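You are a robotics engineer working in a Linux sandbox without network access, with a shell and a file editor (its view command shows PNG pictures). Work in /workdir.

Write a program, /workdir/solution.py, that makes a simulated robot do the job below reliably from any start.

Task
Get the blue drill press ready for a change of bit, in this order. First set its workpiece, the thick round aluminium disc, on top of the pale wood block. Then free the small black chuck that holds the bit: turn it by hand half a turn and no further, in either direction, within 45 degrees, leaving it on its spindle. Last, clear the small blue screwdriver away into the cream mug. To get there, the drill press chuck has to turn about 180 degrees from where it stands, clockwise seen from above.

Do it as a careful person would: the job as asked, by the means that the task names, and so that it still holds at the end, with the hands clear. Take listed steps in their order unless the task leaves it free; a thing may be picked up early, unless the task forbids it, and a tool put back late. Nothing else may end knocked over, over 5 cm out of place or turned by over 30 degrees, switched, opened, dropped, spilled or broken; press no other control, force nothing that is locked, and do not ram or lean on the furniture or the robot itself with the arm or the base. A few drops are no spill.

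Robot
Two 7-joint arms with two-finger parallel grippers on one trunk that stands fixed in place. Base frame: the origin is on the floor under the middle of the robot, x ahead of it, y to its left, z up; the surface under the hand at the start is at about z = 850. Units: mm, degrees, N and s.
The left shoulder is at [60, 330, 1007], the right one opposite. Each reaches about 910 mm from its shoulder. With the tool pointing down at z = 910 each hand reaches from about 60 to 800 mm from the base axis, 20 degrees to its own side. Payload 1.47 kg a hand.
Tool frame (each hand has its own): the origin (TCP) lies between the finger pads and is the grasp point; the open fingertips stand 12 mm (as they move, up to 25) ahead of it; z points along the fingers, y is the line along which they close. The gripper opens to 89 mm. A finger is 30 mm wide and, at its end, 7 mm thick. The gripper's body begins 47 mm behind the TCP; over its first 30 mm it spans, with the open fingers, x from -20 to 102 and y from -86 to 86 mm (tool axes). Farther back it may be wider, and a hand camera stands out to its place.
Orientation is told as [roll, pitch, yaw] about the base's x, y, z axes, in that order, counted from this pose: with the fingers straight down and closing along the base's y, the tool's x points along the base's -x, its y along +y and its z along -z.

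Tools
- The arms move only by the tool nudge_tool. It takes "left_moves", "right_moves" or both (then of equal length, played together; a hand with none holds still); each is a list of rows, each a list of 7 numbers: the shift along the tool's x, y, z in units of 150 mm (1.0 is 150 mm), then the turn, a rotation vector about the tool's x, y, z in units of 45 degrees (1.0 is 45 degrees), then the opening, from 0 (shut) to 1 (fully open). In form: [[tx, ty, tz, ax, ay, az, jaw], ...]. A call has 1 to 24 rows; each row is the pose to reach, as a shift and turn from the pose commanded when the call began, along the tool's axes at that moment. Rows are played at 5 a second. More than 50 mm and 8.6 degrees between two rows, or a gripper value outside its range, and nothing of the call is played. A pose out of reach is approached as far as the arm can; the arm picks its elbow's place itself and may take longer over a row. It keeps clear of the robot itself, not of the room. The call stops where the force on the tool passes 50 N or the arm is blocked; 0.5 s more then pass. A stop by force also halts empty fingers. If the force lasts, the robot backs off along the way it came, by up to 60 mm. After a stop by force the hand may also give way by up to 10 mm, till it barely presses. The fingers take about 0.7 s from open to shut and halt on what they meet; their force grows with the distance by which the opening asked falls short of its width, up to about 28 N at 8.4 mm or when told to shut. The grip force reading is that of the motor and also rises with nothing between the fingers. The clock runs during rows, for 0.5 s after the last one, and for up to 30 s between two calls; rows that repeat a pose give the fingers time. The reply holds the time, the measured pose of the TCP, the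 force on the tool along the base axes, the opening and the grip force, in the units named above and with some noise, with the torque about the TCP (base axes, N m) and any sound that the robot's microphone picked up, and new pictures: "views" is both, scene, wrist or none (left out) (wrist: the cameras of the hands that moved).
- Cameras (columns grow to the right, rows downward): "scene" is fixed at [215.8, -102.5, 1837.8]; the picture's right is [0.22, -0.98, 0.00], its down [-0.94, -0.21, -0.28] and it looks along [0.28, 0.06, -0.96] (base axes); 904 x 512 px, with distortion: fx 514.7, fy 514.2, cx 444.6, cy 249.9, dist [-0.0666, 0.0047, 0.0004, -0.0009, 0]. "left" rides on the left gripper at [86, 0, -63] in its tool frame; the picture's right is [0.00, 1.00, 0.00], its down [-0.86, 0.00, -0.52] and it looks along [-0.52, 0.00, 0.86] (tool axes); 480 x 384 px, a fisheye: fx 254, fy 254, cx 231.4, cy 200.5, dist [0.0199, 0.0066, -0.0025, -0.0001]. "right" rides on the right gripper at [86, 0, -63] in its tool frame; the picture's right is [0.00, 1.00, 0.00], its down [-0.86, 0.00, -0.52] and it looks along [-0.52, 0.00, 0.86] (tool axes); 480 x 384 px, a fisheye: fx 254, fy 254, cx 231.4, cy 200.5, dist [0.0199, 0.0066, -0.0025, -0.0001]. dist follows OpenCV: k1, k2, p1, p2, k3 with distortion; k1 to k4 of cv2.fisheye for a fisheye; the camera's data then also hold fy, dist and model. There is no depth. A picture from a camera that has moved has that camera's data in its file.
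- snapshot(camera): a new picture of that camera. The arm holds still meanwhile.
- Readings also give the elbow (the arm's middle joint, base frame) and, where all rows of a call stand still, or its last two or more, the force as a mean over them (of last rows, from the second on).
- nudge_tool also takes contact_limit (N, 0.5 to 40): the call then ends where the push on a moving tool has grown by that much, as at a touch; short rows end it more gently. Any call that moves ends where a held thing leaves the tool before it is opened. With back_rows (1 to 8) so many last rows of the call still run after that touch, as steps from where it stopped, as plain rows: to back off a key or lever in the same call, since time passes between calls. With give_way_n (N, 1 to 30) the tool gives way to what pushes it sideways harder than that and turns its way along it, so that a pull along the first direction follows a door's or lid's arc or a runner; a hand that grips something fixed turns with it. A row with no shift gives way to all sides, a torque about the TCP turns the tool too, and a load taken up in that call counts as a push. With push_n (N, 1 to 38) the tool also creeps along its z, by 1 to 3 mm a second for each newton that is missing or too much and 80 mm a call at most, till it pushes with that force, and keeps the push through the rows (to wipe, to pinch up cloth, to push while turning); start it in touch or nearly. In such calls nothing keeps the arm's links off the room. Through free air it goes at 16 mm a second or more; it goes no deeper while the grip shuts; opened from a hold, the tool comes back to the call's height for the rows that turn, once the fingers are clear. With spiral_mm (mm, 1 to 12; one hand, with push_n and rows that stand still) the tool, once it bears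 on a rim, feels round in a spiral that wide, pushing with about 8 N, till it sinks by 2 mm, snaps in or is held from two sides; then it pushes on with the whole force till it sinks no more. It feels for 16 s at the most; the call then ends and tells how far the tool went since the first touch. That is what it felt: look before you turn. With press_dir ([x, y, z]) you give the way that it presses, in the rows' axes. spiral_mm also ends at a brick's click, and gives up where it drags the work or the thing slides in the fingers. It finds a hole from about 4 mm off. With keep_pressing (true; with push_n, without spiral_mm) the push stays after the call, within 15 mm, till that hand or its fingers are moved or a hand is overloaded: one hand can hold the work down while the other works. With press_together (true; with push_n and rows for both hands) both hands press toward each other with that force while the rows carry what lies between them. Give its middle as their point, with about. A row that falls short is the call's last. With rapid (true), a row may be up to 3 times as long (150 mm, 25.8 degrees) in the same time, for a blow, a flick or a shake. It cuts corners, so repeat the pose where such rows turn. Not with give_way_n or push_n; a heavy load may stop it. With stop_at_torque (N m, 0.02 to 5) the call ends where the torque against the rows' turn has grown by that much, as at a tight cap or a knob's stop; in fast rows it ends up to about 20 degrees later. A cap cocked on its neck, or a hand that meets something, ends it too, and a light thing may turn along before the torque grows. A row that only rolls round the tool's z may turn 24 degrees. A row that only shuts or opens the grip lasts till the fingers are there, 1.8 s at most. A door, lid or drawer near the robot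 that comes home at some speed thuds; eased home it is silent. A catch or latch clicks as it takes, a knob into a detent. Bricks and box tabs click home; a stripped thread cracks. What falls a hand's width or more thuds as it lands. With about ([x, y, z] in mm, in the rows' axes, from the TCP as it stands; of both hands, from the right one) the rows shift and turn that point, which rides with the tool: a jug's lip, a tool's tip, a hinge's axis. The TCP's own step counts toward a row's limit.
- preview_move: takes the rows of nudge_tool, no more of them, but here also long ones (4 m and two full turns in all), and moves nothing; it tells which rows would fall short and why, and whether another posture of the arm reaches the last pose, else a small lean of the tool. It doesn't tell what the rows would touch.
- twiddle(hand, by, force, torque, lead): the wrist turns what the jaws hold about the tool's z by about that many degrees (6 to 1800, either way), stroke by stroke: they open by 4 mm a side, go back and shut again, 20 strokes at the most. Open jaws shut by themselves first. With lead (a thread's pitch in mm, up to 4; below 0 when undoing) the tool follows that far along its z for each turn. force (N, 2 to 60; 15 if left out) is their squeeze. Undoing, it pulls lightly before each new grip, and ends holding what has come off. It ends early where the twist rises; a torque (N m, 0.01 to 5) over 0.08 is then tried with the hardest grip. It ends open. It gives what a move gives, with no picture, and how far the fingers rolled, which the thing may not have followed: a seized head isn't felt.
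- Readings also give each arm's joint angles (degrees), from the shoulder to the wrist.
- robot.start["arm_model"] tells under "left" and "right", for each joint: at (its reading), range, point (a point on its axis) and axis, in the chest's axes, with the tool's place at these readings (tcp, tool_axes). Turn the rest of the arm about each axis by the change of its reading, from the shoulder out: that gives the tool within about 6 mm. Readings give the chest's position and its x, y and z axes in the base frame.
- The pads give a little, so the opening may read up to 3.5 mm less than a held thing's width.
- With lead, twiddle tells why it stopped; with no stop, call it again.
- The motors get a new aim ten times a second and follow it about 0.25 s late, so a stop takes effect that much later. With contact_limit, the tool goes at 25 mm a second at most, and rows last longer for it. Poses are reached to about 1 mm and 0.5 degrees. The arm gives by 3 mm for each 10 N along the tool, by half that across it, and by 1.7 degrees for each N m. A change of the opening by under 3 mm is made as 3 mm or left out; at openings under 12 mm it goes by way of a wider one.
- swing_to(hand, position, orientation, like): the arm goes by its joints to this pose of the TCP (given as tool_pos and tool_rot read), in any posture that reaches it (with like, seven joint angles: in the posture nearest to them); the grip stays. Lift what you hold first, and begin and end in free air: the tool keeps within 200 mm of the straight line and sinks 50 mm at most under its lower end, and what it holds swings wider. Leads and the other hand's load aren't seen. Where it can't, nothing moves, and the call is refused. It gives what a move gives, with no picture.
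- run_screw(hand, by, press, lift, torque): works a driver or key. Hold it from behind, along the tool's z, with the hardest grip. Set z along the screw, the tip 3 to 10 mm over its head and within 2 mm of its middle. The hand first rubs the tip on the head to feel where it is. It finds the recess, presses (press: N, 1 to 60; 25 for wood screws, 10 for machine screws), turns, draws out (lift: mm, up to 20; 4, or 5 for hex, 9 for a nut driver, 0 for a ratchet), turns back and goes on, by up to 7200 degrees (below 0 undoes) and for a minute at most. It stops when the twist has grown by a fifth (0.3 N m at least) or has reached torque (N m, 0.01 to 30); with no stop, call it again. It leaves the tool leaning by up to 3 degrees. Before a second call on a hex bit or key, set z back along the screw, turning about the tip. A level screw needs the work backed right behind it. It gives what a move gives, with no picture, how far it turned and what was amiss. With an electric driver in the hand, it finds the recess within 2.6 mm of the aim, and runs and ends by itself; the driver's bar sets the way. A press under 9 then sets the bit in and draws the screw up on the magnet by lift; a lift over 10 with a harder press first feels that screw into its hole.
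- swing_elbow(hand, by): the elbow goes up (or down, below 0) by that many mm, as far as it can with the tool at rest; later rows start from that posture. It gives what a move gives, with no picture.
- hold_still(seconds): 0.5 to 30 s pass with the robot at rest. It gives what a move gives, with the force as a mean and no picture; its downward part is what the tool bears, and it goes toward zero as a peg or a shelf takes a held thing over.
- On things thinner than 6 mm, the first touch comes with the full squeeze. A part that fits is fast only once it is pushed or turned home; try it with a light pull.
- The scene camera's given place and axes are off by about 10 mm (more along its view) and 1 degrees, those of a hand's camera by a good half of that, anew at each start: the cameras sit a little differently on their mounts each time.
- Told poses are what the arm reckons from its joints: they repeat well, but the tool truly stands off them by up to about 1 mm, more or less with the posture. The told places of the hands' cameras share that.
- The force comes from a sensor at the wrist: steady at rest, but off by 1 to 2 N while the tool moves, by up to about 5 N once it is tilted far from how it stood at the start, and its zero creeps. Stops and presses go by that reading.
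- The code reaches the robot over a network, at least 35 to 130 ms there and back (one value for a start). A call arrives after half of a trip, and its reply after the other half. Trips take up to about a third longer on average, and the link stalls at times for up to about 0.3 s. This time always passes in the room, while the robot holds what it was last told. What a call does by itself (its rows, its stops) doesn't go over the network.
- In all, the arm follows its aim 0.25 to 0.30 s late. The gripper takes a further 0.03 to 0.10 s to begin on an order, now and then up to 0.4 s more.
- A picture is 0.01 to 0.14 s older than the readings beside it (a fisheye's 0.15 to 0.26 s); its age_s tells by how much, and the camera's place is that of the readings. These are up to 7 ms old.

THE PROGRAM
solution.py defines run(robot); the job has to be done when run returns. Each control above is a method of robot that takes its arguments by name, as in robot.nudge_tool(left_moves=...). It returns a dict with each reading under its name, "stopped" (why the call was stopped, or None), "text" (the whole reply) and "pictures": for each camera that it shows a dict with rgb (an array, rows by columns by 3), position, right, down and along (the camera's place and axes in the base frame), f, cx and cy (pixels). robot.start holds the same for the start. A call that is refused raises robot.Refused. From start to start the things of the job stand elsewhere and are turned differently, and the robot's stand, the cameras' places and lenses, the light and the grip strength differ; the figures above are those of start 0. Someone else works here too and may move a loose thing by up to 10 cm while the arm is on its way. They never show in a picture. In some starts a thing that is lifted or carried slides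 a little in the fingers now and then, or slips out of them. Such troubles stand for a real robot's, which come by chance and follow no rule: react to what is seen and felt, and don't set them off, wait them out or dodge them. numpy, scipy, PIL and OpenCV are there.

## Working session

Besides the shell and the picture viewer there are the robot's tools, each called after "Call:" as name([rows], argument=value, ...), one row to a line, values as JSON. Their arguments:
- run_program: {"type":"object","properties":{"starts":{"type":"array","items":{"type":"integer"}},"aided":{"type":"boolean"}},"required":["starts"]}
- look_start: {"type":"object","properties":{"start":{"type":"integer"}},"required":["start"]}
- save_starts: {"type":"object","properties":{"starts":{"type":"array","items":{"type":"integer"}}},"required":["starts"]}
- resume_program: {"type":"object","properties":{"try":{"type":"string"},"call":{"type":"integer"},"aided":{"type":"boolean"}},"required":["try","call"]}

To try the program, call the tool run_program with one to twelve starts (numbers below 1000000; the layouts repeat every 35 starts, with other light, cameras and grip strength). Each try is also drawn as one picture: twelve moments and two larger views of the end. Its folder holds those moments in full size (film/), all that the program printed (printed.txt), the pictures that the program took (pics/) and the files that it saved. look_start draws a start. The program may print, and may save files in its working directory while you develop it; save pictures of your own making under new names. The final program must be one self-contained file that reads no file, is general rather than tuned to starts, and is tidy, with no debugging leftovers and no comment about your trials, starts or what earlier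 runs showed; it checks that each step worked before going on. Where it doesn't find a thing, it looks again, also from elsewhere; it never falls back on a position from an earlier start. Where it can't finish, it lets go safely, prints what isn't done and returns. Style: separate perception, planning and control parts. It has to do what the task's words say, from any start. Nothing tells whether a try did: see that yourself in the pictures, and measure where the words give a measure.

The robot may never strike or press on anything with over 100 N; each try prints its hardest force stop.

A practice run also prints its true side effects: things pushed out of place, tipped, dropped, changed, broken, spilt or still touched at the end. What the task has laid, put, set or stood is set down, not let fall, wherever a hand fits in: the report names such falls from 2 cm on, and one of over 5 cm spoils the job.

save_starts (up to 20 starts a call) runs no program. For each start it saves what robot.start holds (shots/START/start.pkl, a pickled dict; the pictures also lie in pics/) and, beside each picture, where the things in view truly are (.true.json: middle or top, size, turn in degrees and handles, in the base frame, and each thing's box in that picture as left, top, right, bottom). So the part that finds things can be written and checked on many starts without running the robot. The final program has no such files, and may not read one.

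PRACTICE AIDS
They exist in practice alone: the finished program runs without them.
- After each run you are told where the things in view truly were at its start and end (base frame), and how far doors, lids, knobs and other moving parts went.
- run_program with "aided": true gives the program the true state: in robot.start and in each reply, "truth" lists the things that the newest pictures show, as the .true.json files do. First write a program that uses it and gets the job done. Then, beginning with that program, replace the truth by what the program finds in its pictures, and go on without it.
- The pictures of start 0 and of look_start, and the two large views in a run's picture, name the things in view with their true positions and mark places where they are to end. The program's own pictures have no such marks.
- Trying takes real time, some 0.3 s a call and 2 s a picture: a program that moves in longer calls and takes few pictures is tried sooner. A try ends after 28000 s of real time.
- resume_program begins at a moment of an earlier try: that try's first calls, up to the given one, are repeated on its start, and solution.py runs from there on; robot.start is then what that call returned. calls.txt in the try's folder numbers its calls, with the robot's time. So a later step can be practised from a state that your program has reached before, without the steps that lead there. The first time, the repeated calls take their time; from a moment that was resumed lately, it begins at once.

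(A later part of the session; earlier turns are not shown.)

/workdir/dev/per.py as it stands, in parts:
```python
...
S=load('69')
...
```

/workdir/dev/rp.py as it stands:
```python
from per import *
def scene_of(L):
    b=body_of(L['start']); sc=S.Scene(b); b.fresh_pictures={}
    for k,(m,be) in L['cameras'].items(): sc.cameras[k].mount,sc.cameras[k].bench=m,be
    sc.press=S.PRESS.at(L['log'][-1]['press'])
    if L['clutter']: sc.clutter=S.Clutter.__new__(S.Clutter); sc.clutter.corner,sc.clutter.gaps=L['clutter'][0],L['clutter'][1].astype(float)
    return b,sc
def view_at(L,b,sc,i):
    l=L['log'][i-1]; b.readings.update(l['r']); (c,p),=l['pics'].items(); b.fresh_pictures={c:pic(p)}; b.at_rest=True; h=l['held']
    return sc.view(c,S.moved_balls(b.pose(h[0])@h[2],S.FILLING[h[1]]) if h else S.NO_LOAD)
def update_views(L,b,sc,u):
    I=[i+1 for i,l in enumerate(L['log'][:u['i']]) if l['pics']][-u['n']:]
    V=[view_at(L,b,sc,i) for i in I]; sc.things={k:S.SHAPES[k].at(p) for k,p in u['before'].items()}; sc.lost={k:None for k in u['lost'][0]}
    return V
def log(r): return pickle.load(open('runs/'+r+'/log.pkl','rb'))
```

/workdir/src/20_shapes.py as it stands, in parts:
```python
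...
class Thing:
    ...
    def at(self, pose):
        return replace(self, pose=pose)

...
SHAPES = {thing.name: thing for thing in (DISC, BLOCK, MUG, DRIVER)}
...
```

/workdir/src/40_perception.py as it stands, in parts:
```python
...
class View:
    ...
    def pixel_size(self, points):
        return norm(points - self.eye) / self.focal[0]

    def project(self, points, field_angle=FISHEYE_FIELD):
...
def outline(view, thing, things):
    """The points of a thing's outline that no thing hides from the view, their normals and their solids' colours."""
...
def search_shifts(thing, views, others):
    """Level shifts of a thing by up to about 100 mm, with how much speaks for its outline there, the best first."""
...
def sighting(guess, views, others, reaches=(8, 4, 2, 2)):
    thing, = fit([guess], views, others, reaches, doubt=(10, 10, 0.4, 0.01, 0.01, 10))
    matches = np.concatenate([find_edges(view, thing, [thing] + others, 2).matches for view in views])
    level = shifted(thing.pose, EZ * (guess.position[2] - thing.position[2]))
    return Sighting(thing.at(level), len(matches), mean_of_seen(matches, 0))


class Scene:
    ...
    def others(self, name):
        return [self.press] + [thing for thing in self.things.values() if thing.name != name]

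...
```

```bash
cd /workdir && export OMP_NUM_THREADS=1 && cat > dev/su.py <<'E'
from rp import *
# shows updates: run:call:thing ...
ims=[]
for a in sys.argv[1:]:
    r,i,n=a.split(':'); L=log(r); b,sc=scene_of(L); u=[u for u in L['up'] if u['i']==int(i)][0]; V=update_views(L,b,sc,u); O=sc.others(n)
    T=[S.SHAPES[n].at(p[n]) for p in (u['before'],u['after']) if n in p]
    print(a,[(t.position,(s:=S.sighting(t,V,O)).points,round(float(s.match),2),s.thing.position) for t in T],[(round(float(e)),t.position) for e,t in S.search_shifts(T[0],V,O)[:3]])
    row=[]
    for v in V[-2:]:
        F=v.image; g=F[...,0]-(F[...,1]+F[...,2])/3; im=np.nan_to_num(np.exp(np.dstack([g+F[...,1],g,g+F[...,2]]))-6,nan=60).clip(0,255).astype(np.uint8)
        c=v.project(T[-1].position); h=float(np.clip(90/v.pixel_size(T[-1].position),45,200)); k=200/h
        im=cv2.warpAffine(im,np.array([[k,0,200-k*c[0]],[0,k,200-k*c[1]]]),(400,400),flags=cv2.INTER_CUBIC)
        for t,col in zip(T,((255,0,0),(0,255,0))):
            for q in v.project(S.outline(v,t,[t]+O)[0]): cv2.circle(im,tuple(np.round(((q-c)*k+200)*8).astype(int)),6,col,-1,cv2.LINE_AA,3)
        row.append(im)
    while len(row)<2: row.append(row[0]*0)
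    ims.append(np.concatenate(row,1))
if len(ims)%2: ims.append(ims[0]*0)
cv2.imwrite('out/a.png',np.concatenate([np.concatenate(ims[i:i+2],1) for i in range(0,len(ims),2)])[...,::-1])
E
python3 dev/su.py 015_start25:60:disc 015_start25:67:disc 015_start13:74:disc
```

```text
015_start25:60:disc [(array([837.3, -79.4, 897. ]), 135, 0.66, array([838.2, -77.8, 897. ])), (array([817.1, -74.3, 897. ]), 136, 0.62, array([817.2, -74.4, 897. ]))] [(14, array([817.3, -74.4, 897. ])), (6, array([779.8,  10.6, 897. ])), (6, array([779.8, -71.9, 897. ]))]
015_start25:67:disc [(array([817.1, -74.3, 897. ]), 123, 0.65, array([829.8, -75.9, 897. ])), (array([837.8, -79.3, 897. ]), 120, 0.86, array([837.8, -79.3, 897. ]))] [(33, array([837.1, -79.3, 897. ])), (11, array([794.6, -56.8, 897. ])), (9, array([ 857.1, -144.3,  897. ]))]
015_start13:74:disc [(array([681.1, -35.4, 897. ]), 71, 0.87, array([681.1, -35.4, 897. ]))] [(24, array([678.6, -32.9, 897. ])), (10, array([751.1, -72.9, 897. ])), (6, array([671.1, -82.9, 897. ]))]
```

View /workdir/out/a.png

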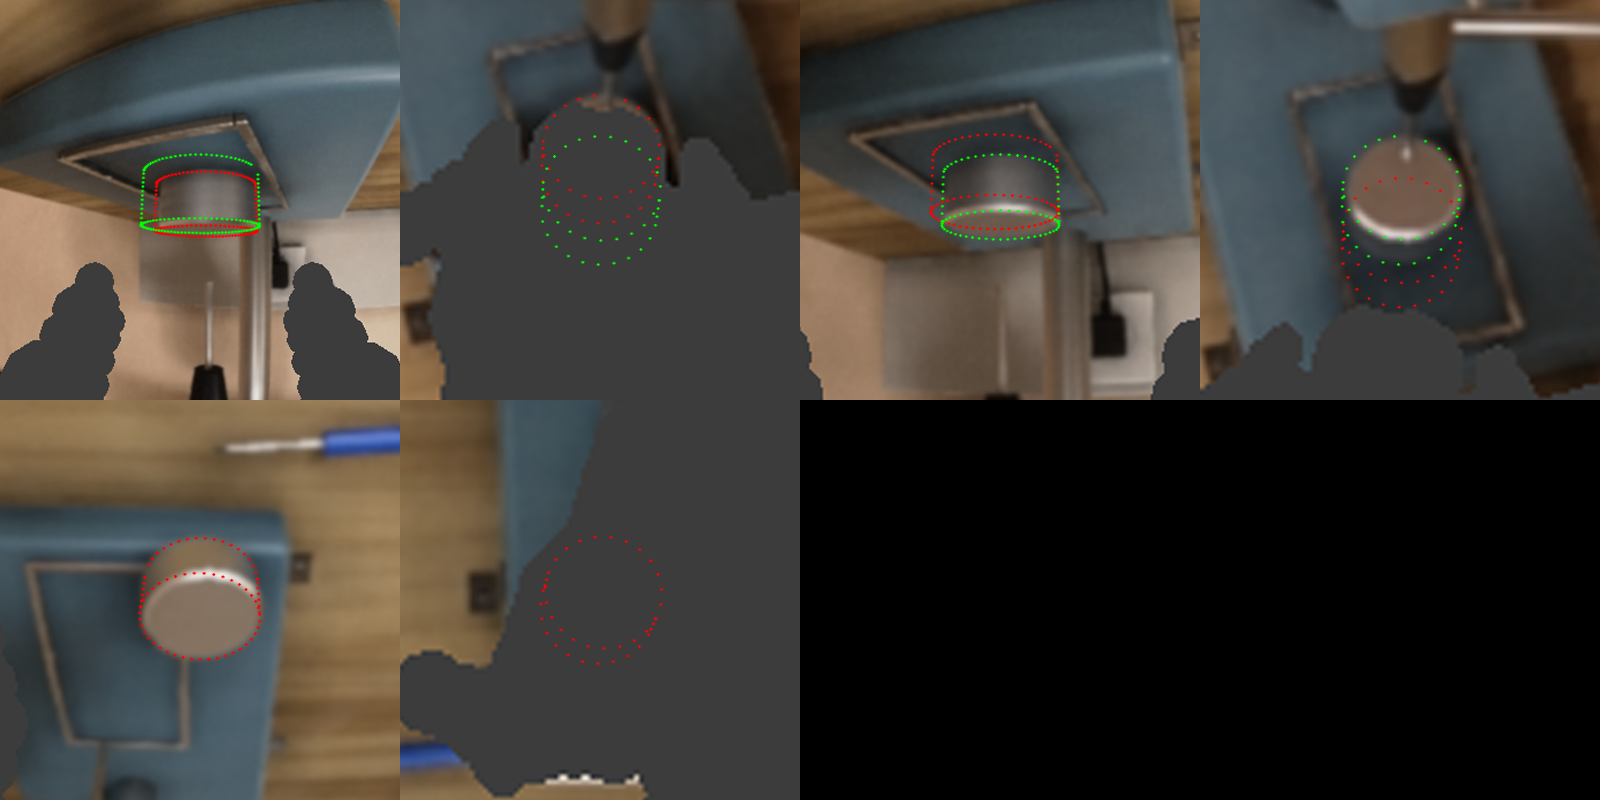

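```bash
cd /workdir; wc -l src/*.py dev/*.py; cat src/10_geometry.py src/20_shapes.py src/30_robot_model.py
```

```text
   116 src/10_geometry.py
   173 src/20_shapes.py
   125 src/30_robot_model.py
   530 src/40_perception.py
   440 src/50_planning.py
   105 src/60_control.py
   366 src/70_job.py
    35 dev/aided.py
    82 dev/base.py
    34 dev/c1.py
    23 dev/cache.py
    48 dev/calib.py
    13 dev/e1.py
    31 dev/e2.py
    16 dev/lib.py
    41 dev/log.py
     9 dev/m1.py
    13 dev/m2.py
    22 dev/m3.py
    48 dev/mock.py
    14 dev/mv.py
    13 dev/o1.py
    22 dev/p1.py
     9 dev/p2.py
    30 dev/per.py
     8 dev/pm.py
    15 dev/rp.py
    13 dev/sl.py
    19 dev/su.py
     9 dev/sw.py
     6 dev/t1.py
    15 dev/t10.py
    13 dev/t11.py
    20 dev/t2.py
    12 dev/t3.py
    18 dev/t4.py
    40 dev/t5.py
    13 dev/t6.py
     9 dev/t6r.py
    10 dev/t7.py
    16 dev/t8.py
    11 dev/t8r.py
     9 dev/t9.py
    11 dev/th.py
    16 dev/tr.py
  2641 total
"""Gets a drill press ready for a change of bit.

Sets the aluminium disc on the wood block, turns the chuck half a turn clockwise and puts the screwdriver into the
mug. The parts: geometry and shapes, perception, planning, control, the job. Units are mm, degrees and N.
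"""
import functools
import itertools
import warnings
from dataclasses import dataclass, field, replace

import cv2
import numpy as np
from scipy import ndimage
from scipy.optimize import least_squares
from scipy.sparse.csgraph import dijkstra
from scipy.spatial.transform import Rotation

# ======================================================================================================================
# Geometry
# ======================================================================================================================

HANDS = ("left", "right")
EX, EY, EZ = np.eye(3)
FINGERS_DOWN = np.diag([-1.0, 1.0, -1.0])


class Trouble(Exception):
    """A step did not go as planned."""


def norm(v):
    return np.linalg.norm(v, axis=-1)


def dot(a, b):
    return (a * b).sum(axis=-1)


def unit(v):
    return v / (norm(v)[..., None] + 1e-12)


def turn(vector):
    """The rotation matrix of a rotation vector in degrees."""
    return Rotation.from_rotvec(np.array(vector, float), degrees=True).as_matrix()


def turn_vector(matrix):
    return Rotation.from_matrix(matrix).as_rotvec(degrees=True)


def frame(position=(0, 0, 0), rotation=np.eye(3)):
    pose = np.eye(4)
    pose[:3, :3], pose[:3, 3] = rotation, position
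    return pose


def upright(position, yaw=0.0):
    return frame(position, turn(EZ * yaw))


def yaw_of(pose):
    return np.degrees(np.arctan2(pose[1, 0], pose[0, 0]))


def closing_yaw(tool):
    """The direction, seen from above, of the line along which the fingers close."""
    return np.degrees(np.arctan2(tool[1, 1], tool[0, 1]))


def wrapped(angle, period=360.0):
    return (angle + period / 2) % period - period / 2


def shifted(pose, by):
    return frame(by) @ pose


def moved(pose, points):
    return points @ pose[:3, :3].T + pose[:3, 3]


def moved_balls(pose, balls):
    return np.column_stack([moved(pose, balls[:, :3]), balls[:, 3]])


def riding(poses, points):
    """The same points moved with each of many poses; further columns, such as radii, are left out."""
    return points[:, :3] @ poses[:, :3, :3].transpose(0, 2, 1) + poses[:, None, :3, 3]


def inverse(pose):
    return np.linalg.inv(pose)


def leaning(heading, tilt, spin=0.0):
    """Tool axes with the fingers leaning from straight down towards a heading; with no spin the camera trails."""
    return turn(EZ * heading) @ turn(-EY * tilt) @ FINGERS_DOWN @ turn(EZ * spin)


def gap_between(a, b):
    """Distance and angle between two poses."""
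    return norm(a[:3, 3] - b[:3, 3]), norm(turn_vector(a[:3, :3].T @ b[:3, :3]))


def sampled(poses, step, angle):
    """The poses after the first along straight lines through the given ones, at most a step and an angle apart."""
    samples = []
    for a, b in zip(poses, poses[1:]):
        spin = turn_vector(a[:3, :3].T @ b[:3, :3])
        count = max(1, int(np.ceil(max(norm(b[:3, 3] - a[:3, 3]) / step, norm(spin) / angle))))
        for share in np.arange(1, count + 1) / count:
            samples.append(frame(a[:3, 3] + share * (b[:3, 3] - a[:3, 3]), a[:3, :3] @ turn(share * spin)))
    return samples


# ======================================================================================================================
# Shapes of the things
# ======================================================================================================================

BENCH_Z = 850.0


class Box:
    """A box with rounded edges between two corners."""

    def __init__(self, low, high, rounding=0.0, colour=None):
        self.low, self.high = np.array(low, float), np.array(high, float)
        self.centre, self.core = (self.low + self.high) / 2, (self.high - self.low) / 2 - rounding
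        self.rounding, self.colour = rounding, colour

    def distance(self, points):
        out = np.abs(points - self.centre) - self.core
        return norm(np.maximum(out, 0)) + np.minimum(out.max(axis=-1), 0) - self.rounding

    def outline(self, eye, step):
        """Points on the edges that the eye can make out, and the normals there, outward and across the sight."""
        points, normals = [np.zeros((0, 3))], [np.zeros((0, 3))]
        eye = eye - self.centre
        for (i, j, k), a, b in itertools.product(((0, 1, 2), (1, 2, 0), (2, 0, 1)), (-1, 1), (-1, 1)):
            corner = np.zeros(3)
            corner[j], corner[k] = a * self.core[j], b * self.core[k]
            sight = eye - corner
            if shows(self, a * sight[j] > self.rounding, b * sight[k] > self.rounding):
                normal = unit(np.cross(np.eye(3)[i], sight))
                normal *= np.copysign(1, a * normal[j] + b * normal[k])
                along = spread(2 * self.core[i], step)[:, None] * 2 - 1
                points.append(self.centre + corner + normal * self.rounding + along * self.core[i] * np.eye(3)[i])
                normals.append(np.tile(normal, (len(along), 1)))
        return np.concatenate(points), np.concatenate(normals)


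class Rod:
    """A cylinder or cone between two points; with a wall it is a cup, open at its end."""

    def __init__(self, start, end, radius, end_radius=None, colour=None, wall=None, floor=0.0):
        self.start, self.end = np.array(start, float), np.array(end, float)
        self.radii = (radius, end_radius or radius)
        self.axis, self.length = unit(self.end - self.start), norm(self.end - self.start)
        self.colour, self.wall, self.floor = colour, wall, floor
        reach = max(self.radii) * np.sqrt(1 - self.axis ** 2)
        self.low, self.high = np.minimum(self.start, self.end) - reach, np.maximum(self.start, self.end) + reach

    def distance(self, points):
        offset = points - self.start
        along = offset @ self.axis
        radial = np.sqrt(np.maximum((offset * offset).sum(axis=-1) - along ** 2, 0))
        side = radial - np.interp(along, (0, self.length), self.radii)
        if self.wall:
            side = np.maximum(side, np.minimum(-side - self.wall, along - self.floor))
        cap = np.abs(along - self.length / 2) - self.length / 2
        return np.hypot(np.maximum(side, 0), np.maximum(cap, 0)) + np.minimum(np.maximum(side, cap), 0)

    def outline(self, eye, step):
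        """Points on both flanks and round both rims, and the normals there, outward and across the sight."""
        u = unit(np.cross(self.axis, eye - self.start))
        v = np.cross(u, self.axis)
        sine = min(0.9, self.radii[0] / abs((eye - self.start) @ v))
        share = spread(self.length, step)[:, None]
        points, normals = [], []
        for side in (-1, 1):
            normal = side * u * np.sqrt(1 - sine ** 2) + v * sine
            points.append(self.start + share * self.length * self.axis + normal * np.interp(share, (0, 1), self.radii))
            normals.append(np.tile(normal, (len(share), 1)))
        for centre, radius, out in ((self.start, self.radii[0], -self.axis), (self.end, self.radii[1], self.axis)):
            angles = 2 * np.pi * spread(2 * np.pi * radius, step)[:, None]
            radial = u * np.cos(angles) + v * np.sin(angles)
            sight = eye - centre - radius * radial
            facing, normal = dot(sight, radial) > 0, unit(np.cross(np.cross(self.axis, radial), sight))
            inset = facing[:, None] * self.wall if self.wall and centre is self.end else 0
            seen = shows(self, facing, sight @ out > 0)
            points.append((centre + (radius - inset) * radial)[seen])
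            normals.append((normal * np.copysign(1, dot(normal, radial + out))[:, None])[seen])
        return np.concatenate(points), np.concatenate(normals)


def shows(solid, one_face_seen, other_face_seen):
    """A painted solid is told by its silhouette, any other by each edge in sight."""
    return one_face_seen | other_face_seen if solid.colour == "any" else one_face_seen != other_face_seen


def spread(length, step):
    count = max(2, round(length / step))
    return (np.arange(count) + 0.5) / count


@dataclass(eq=False)
class Thing:
    name: str
    solids: tuple
    pose: np.ndarray = field(default_factory=frame)

    def at(self, pose):
        return replace(self, pose=pose)

    @property
    def position(self):
        return self.pose[:3, 3]

    def distance(self, points, limit=60.0):
        """Signed distance of points from the thing, cut off at a limit."""
        local = moved(inverse(self.pose), points)
        low = np.min([solid.low for solid in self.solids], axis=0) - limit
        high = np.max([solid.high for solid in self.solids], axis=0) + limit
        near = ((local > low) & (local < high)).all(axis=-1)
        result = np.full(near.shape, limit)
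        if near.any():
            local = local[near]
            result[near] = np.minimum(np.min([solid.distance(local) for solid in self.solids], axis=0), limit)
        return result


PRESS_TABLE = 35.0
CHUCK_TOP, CHUCK_WIDTH, CHUCK_FLAT = 167.0, 22.0, 30.0
DISC_WIDTH, DISC_HEIGHT = 52.0, 24.0
BLOCK_SIZE = np.array([160.0, 60.0, 43.0])
MUG_RADIUS, MUG_HEIGHT, MUG_WALL, MUG_FLOOR = 39.0, 95.0, 4.0, 8.0
HANDLE_LENGTH, HANDLE_WIDTH, SHAFT_LENGTH = 69.0, 11.0, 51.0
DRIVER_TIP = EX * (HANDLE_LENGTH / 2 + SHAFT_LENGTH)

# The origin of the press is on the bench under its spindle, with x towards the column.
PRESS = Thing("drill press", (
    Box((-80, -85, 0), (160, 85, PRESS_TABLE), 6, "teal"),
    Box((-40, -42, 250), (160, 42, 345), 10, "teal"),
    Rod((0, 0, 135), (0, 0, CHUCK_TOP), 6.5, 11, "black"),
    Rod((-88, -75, 190), (-148, -75, 190), 13, colour="red"),
    Rod((0, 0, CHUCK_TOP), (0, 0, 250), 11),
    Rod((0, 0, 84), (0, 0, 135), 2),
    Rod((-15, 0, 190), (-15, -79, 190), 5),
    Rod((-15, -75, 190), (-88, -75, 190), 5),
    Rod((-40, 0, 293), (-60, 0, 293), 9),
    Rod((130, 0, 35), (130, 0, 250), 15),
    Rod((115, 0, 345), (115, 0, 480), 45),
    Box((-72, -38, 30), (72, -33, 38)),
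    Box((-72, 33, 30), (72, 38, 38)),
    Box((-72, -38, 30), (-67, 38, 38)),
    Box((67, -38, 30), (72, 38, 38)),
    Box((-55, -100, 0), (-30, 100, 20)),
    Box((110, -100, 0), (135, 100, 20)),
))
# Spaces in the press's frame that the arms keep out of: behind and above it, and, before they have looked, wherever
# things may stand.
BACKDROP = Thing("backdrop", (Box((130, -1500, 0), (600, 1500, 1200)), Box((40, -1500, 440), (600, 1500, 1200))))
UNSEEN = Thing("unseen", (Box((-380, -600, 0), (300, 900, 110)), Box((-50, -600, 0), (300, 900, 330))))
DISC = Thing("disc", (Rod(-EZ * DISC_HEIGHT / 2, EZ * DISC_HEIGHT / 2, DISC_WIDTH / 2, colour="any"),))
BLOCK = Thing("block", (Box(BLOCK_SIZE * (-0.5, -0.5, 0), BLOCK_SIZE * (0.5, 0.5, 1), 1, "any"),))
# The mug's handle is on its x side.
MUG = Thing("mug", (
    Rod((0, 0, 0), (0, 0, MUG_HEIGHT), MUG_RADIUS, colour="any", wall=MUG_WALL, floor=MUG_FLOOR),
    Box((37, -7, 22), (77, 7, 88), 6),
))
# The screwdriver's origin is the middle of its handle, with x towards the tip.
DRIVER = Thing("screwdriver", (
    Rod(-EX * HANDLE_LENGTH / 2, EX * HANDLE_LENGTH / 2, HANDLE_WIDTH / 2, colour="blue"),
    Rod(EX * HANDLE_LENGTH / 2, DRIVER_TIP, 1.5),
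))
# Where its handle may stand out of the mug, in the mug's frame.
DRIVER_IN_MUG = Thing("stowed screwdriver", (Rod((0, 0, MUG_HEIGHT), (0, 0, 130), 55),))

SHAPES = {thing.name: thing for thing in (DISC, BLOCK, MUG, DRIVER)}

# Balls (x, y, z, radius) that fill the things which are carried.
NO_LOAD = np.zeros((0, 4))
FILLING = {
    DISC.name: np.array([(15 * np.cos(a), 15 * np.sin(a), 0, 10) for a in np.arange(8) * np.pi / 4]),
    DRIVER.name: np.array([(x, 0, 0, 4.5 if x < 30 else 1.5) for x in np.linspace(-28, DRIVER_TIP[0] - 2, 12)]),
}


# ======================================================================================================================
# The robot's body
# ======================================================================================================================

FULL_OPENING = 88.8
FINGER_WIDTH = 30.0
SHOULDER_LEAN_BACK = 68.0
CAMERA_AT = np.array([86.0, 0.0, -63.0])
CAMERA_ALONG = unit(np.array([-0.515, 0.0, 0.857]))


def fingertip_ahead(opening):
    """How far the fingertips stand ahead of the TCP: they ride on links of 55 mm."""
    return np.sqrt(55.0 ** 2 - (opening / 2 - 8.9) ** 2) - 30.0


def finger_balls(opening):
    """Balls (x, y, z, radius) in the tool frame that fill the two pads and their backs."""
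    half, tip = opening / 2, fingertip_ahead(opening)
    balls = [(x, half + 3.5, tip - back, 3.5) for x in (-12, 0, 12) for back in (3, 13, 24, 35)]
    balls += [(x, half + 8, tip - back, 6) for x in (-7, 7) for back in (15, 28)]
    return np.array(balls + [(x, -y, z, r) for x, y, z, r in balls])


def palm_balls(opening):
    """Balls in the tool frame that fill the rest of the hand: links, body, camera, bracket and wrist flange."""
    half, tip, share = opening / 2, fingertip_ahead(opening), opening / FULL_OPENING
    root = np.array([half + 11, tip - 46])
    knuckle = np.array([49 + 29 * share, -46 - 24 * share])
    side = [(0, *root, 14), (0, *(root + knuckle) / 2, 10), (0, *knuckle, 10), (0, *(root + [20, -76]) / 2, 13),
            (0, 28, -74, 27), (0, 20, -105, 33), (0, 14, -135, 38), (-47, 8, -87, 14), (-47, 8, -108, 14)]
    side += [(x, y, -57, 10) for x in (-12, 15) for y in (14, 41)]
    middle = [(0, 0, -74, 27), (90, 0, -81, 22), (69, 0, -97, 9), (54, 0, -107, 9), (40, 0, -116, 9)]
    middle += [(0, 0, z, 41) for z in (-165, -195, -225, -255)]
    return np.array(side + [(x, -y, z, r) for x, y, z, r in side] + middle)


HAND_HULL = np.array([(0, 30, -10, 35), (0, -30, -10, 35), (0, 40, -70, 48), (0, -40, -70, 48), (90, 0, -81, 24),
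                      (-15, 0, -105, 52), (0, 0, -150, 45)], float)


class Arm:
    """Kinematics of one arm, for many postures at once, and balls that fill its links."""

    def __init__(self, start, hand):
        model, chest = start["arm_model"][hand], np.array(start["chest axes"], float).T
        to_base = frame(start["chest position"], Rotation.from_matrix(chest).as_matrix())
        self.hand = hand
        self.zero = np.array(model["at"], float)
        self.low, self.high = np.array(model["range"], float).T
        self.low[1] = max(self.low[1], -SHOULDER_LEAN_BACK)
        self.points = moved(to_base, np.array(model["point"], float))
        self.axes = unit(np.array(model["axis"], float) @ to_base[:3, :3].T)
        self.tool = to_base @ frame(model["tcp"], Rotation.from_matrix(np.array(model["tool_axes"]).T).as_matrix())
        self.crosses = np.array([np.cross(axis, np.eye(3)).T for axis in self.axes])
        self.link_of_ball, self.balls = self._fill_links()

    def _fill_links(self):
        shoulder, _, upper, elbow, wrist, _, flange = self.points
        along = self.axes[4] * np.sign(self.axes[4] @ (wrist - elbow))
        down, across = self.tool[:3, 2], self.axes[5]
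        head = flange + down * (down @ (wrist - flange))
        balls = [(1, shoulder + (upper - shoulder) * share, 68) for share in (0.3, 0.6, 0.9)]
        balls += [(3, elbow + self.axes[3] * side, 58) for side in (-30, 30)]
        balls += [(3, wrist - along * back, 52) for back in (340, 290, 240, 190)]
        bow = across if self.hand == "left" else -across
        balls += [(4, wrist - along * back + bow * side, 44) for back, side in ((145, 15), (100, 45), (50, 62), (0, 58))]
        balls += [(5, wrist + across * side, 40) for side in (-20, 20)] + [(5, (wrist + head) / 2, 48)]
        return np.array([link for link, _, _ in balls]), np.array([[*centre, r] for _, centre, r in balls])

    def links(self, joints):
        """How each link has moved from the model's posture: (postures, 7, 4, 4)."""
        angles = np.radians(np.atleast_2d(joints) - self.zero)[..., None, None]
        steps = np.tile(np.eye(4), (len(angles), 7, 1, 1))
        steps[..., :3, :3] += np.sin(angles) * self.crosses + (1 - np.cos(angles)) * (self.crosses @ self.crosses)
        steps[..., :3, 3] = self.points - (steps[..., :3, :3] @ self.points[..., None])[..., 0]
        for joint in range(1, 7):
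            steps[:, joint] = steps[:, joint - 1] @ steps[:, joint]
        return steps

    def poses(self, joints):
        return self.links(joints)[:, 6] @ self.tool

    def link_balls(self, joints):
        links = self.links(joints)[:, self.link_of_ball]
        centres = (links[..., :3, :3] @ self.balls[:, :3, None])[..., 0] + links[..., :3, 3]
        return centres, self.balls[:, 3]

    def all_balls(self, joints):
        """The links and a coarse hull of the hand."""
        centres, radii = self.link_balls(joints)
        hull = riding(self.poses(joints), HAND_HULL)
        return np.concatenate([centres, hull], axis=1), np.concatenate([radii, HAND_HULL[:, 3]])

    def _jacobian(self, joints):
        links = self.links(joints)
        poses = links[:, 6] @ self.tool
        axes = (links[..., :3, :3] @ self.axes[..., None])[..., 0]
        points = (links[..., :3, :3] @ self.points[..., None])[..., 0] + links[..., :3, 3]
        columns = np.concatenate([np.cross(axes, poses[:, None, :3, 3] - points), 200 * axes], axis=-1)
        return poses, columns.transpose(0, 2, 1)

    def solve(self, targets, joints, rounds):
        """Least joint motion from the given postures to the target poses; also tells which arrived."""
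        joints = np.array(joints, float)
        for remaining in range(rounds, -1, -1):
            poses, jacobian = self._jacobian(joints)
            spin = Rotation.from_matrix(targets[:, :3, :3] @ poses[:, :3, :3].transpose(0, 2, 1)).as_rotvec()
            error = np.concatenate([targets[:, :3, 3] - poses[:, :3, 3], 200 * spin], axis=-1)
            if not remaining or norm(error).max() < 0.3:
                return joints, norm(error) < 1.5
            back = jacobian.transpose(0, 2, 1)
            step = np.degrees(back @ np.linalg.solve(jacobian @ back + 50 * np.eye(6), error[..., None]))[..., 0]
            step *= np.minimum(1, 25 / (np.abs(step).max(axis=1, keepdims=True) + 1e-9))
            joints = np.clip(joints + step, self.low + 3, self.high - 3)

    def ease(self, joints):
        """How far the postures are from a stretched or folded one, in mm of tool motion per radian."""
        return np.linalg.svd(self._jacobian(joints)[1], compute_uv=False)[:, -1]

    def room(self, joints):
        """Degrees to the nearest joint limit."""
        return np.minimum(joints - self.low, self.high - joints).min(axis=-1)
```

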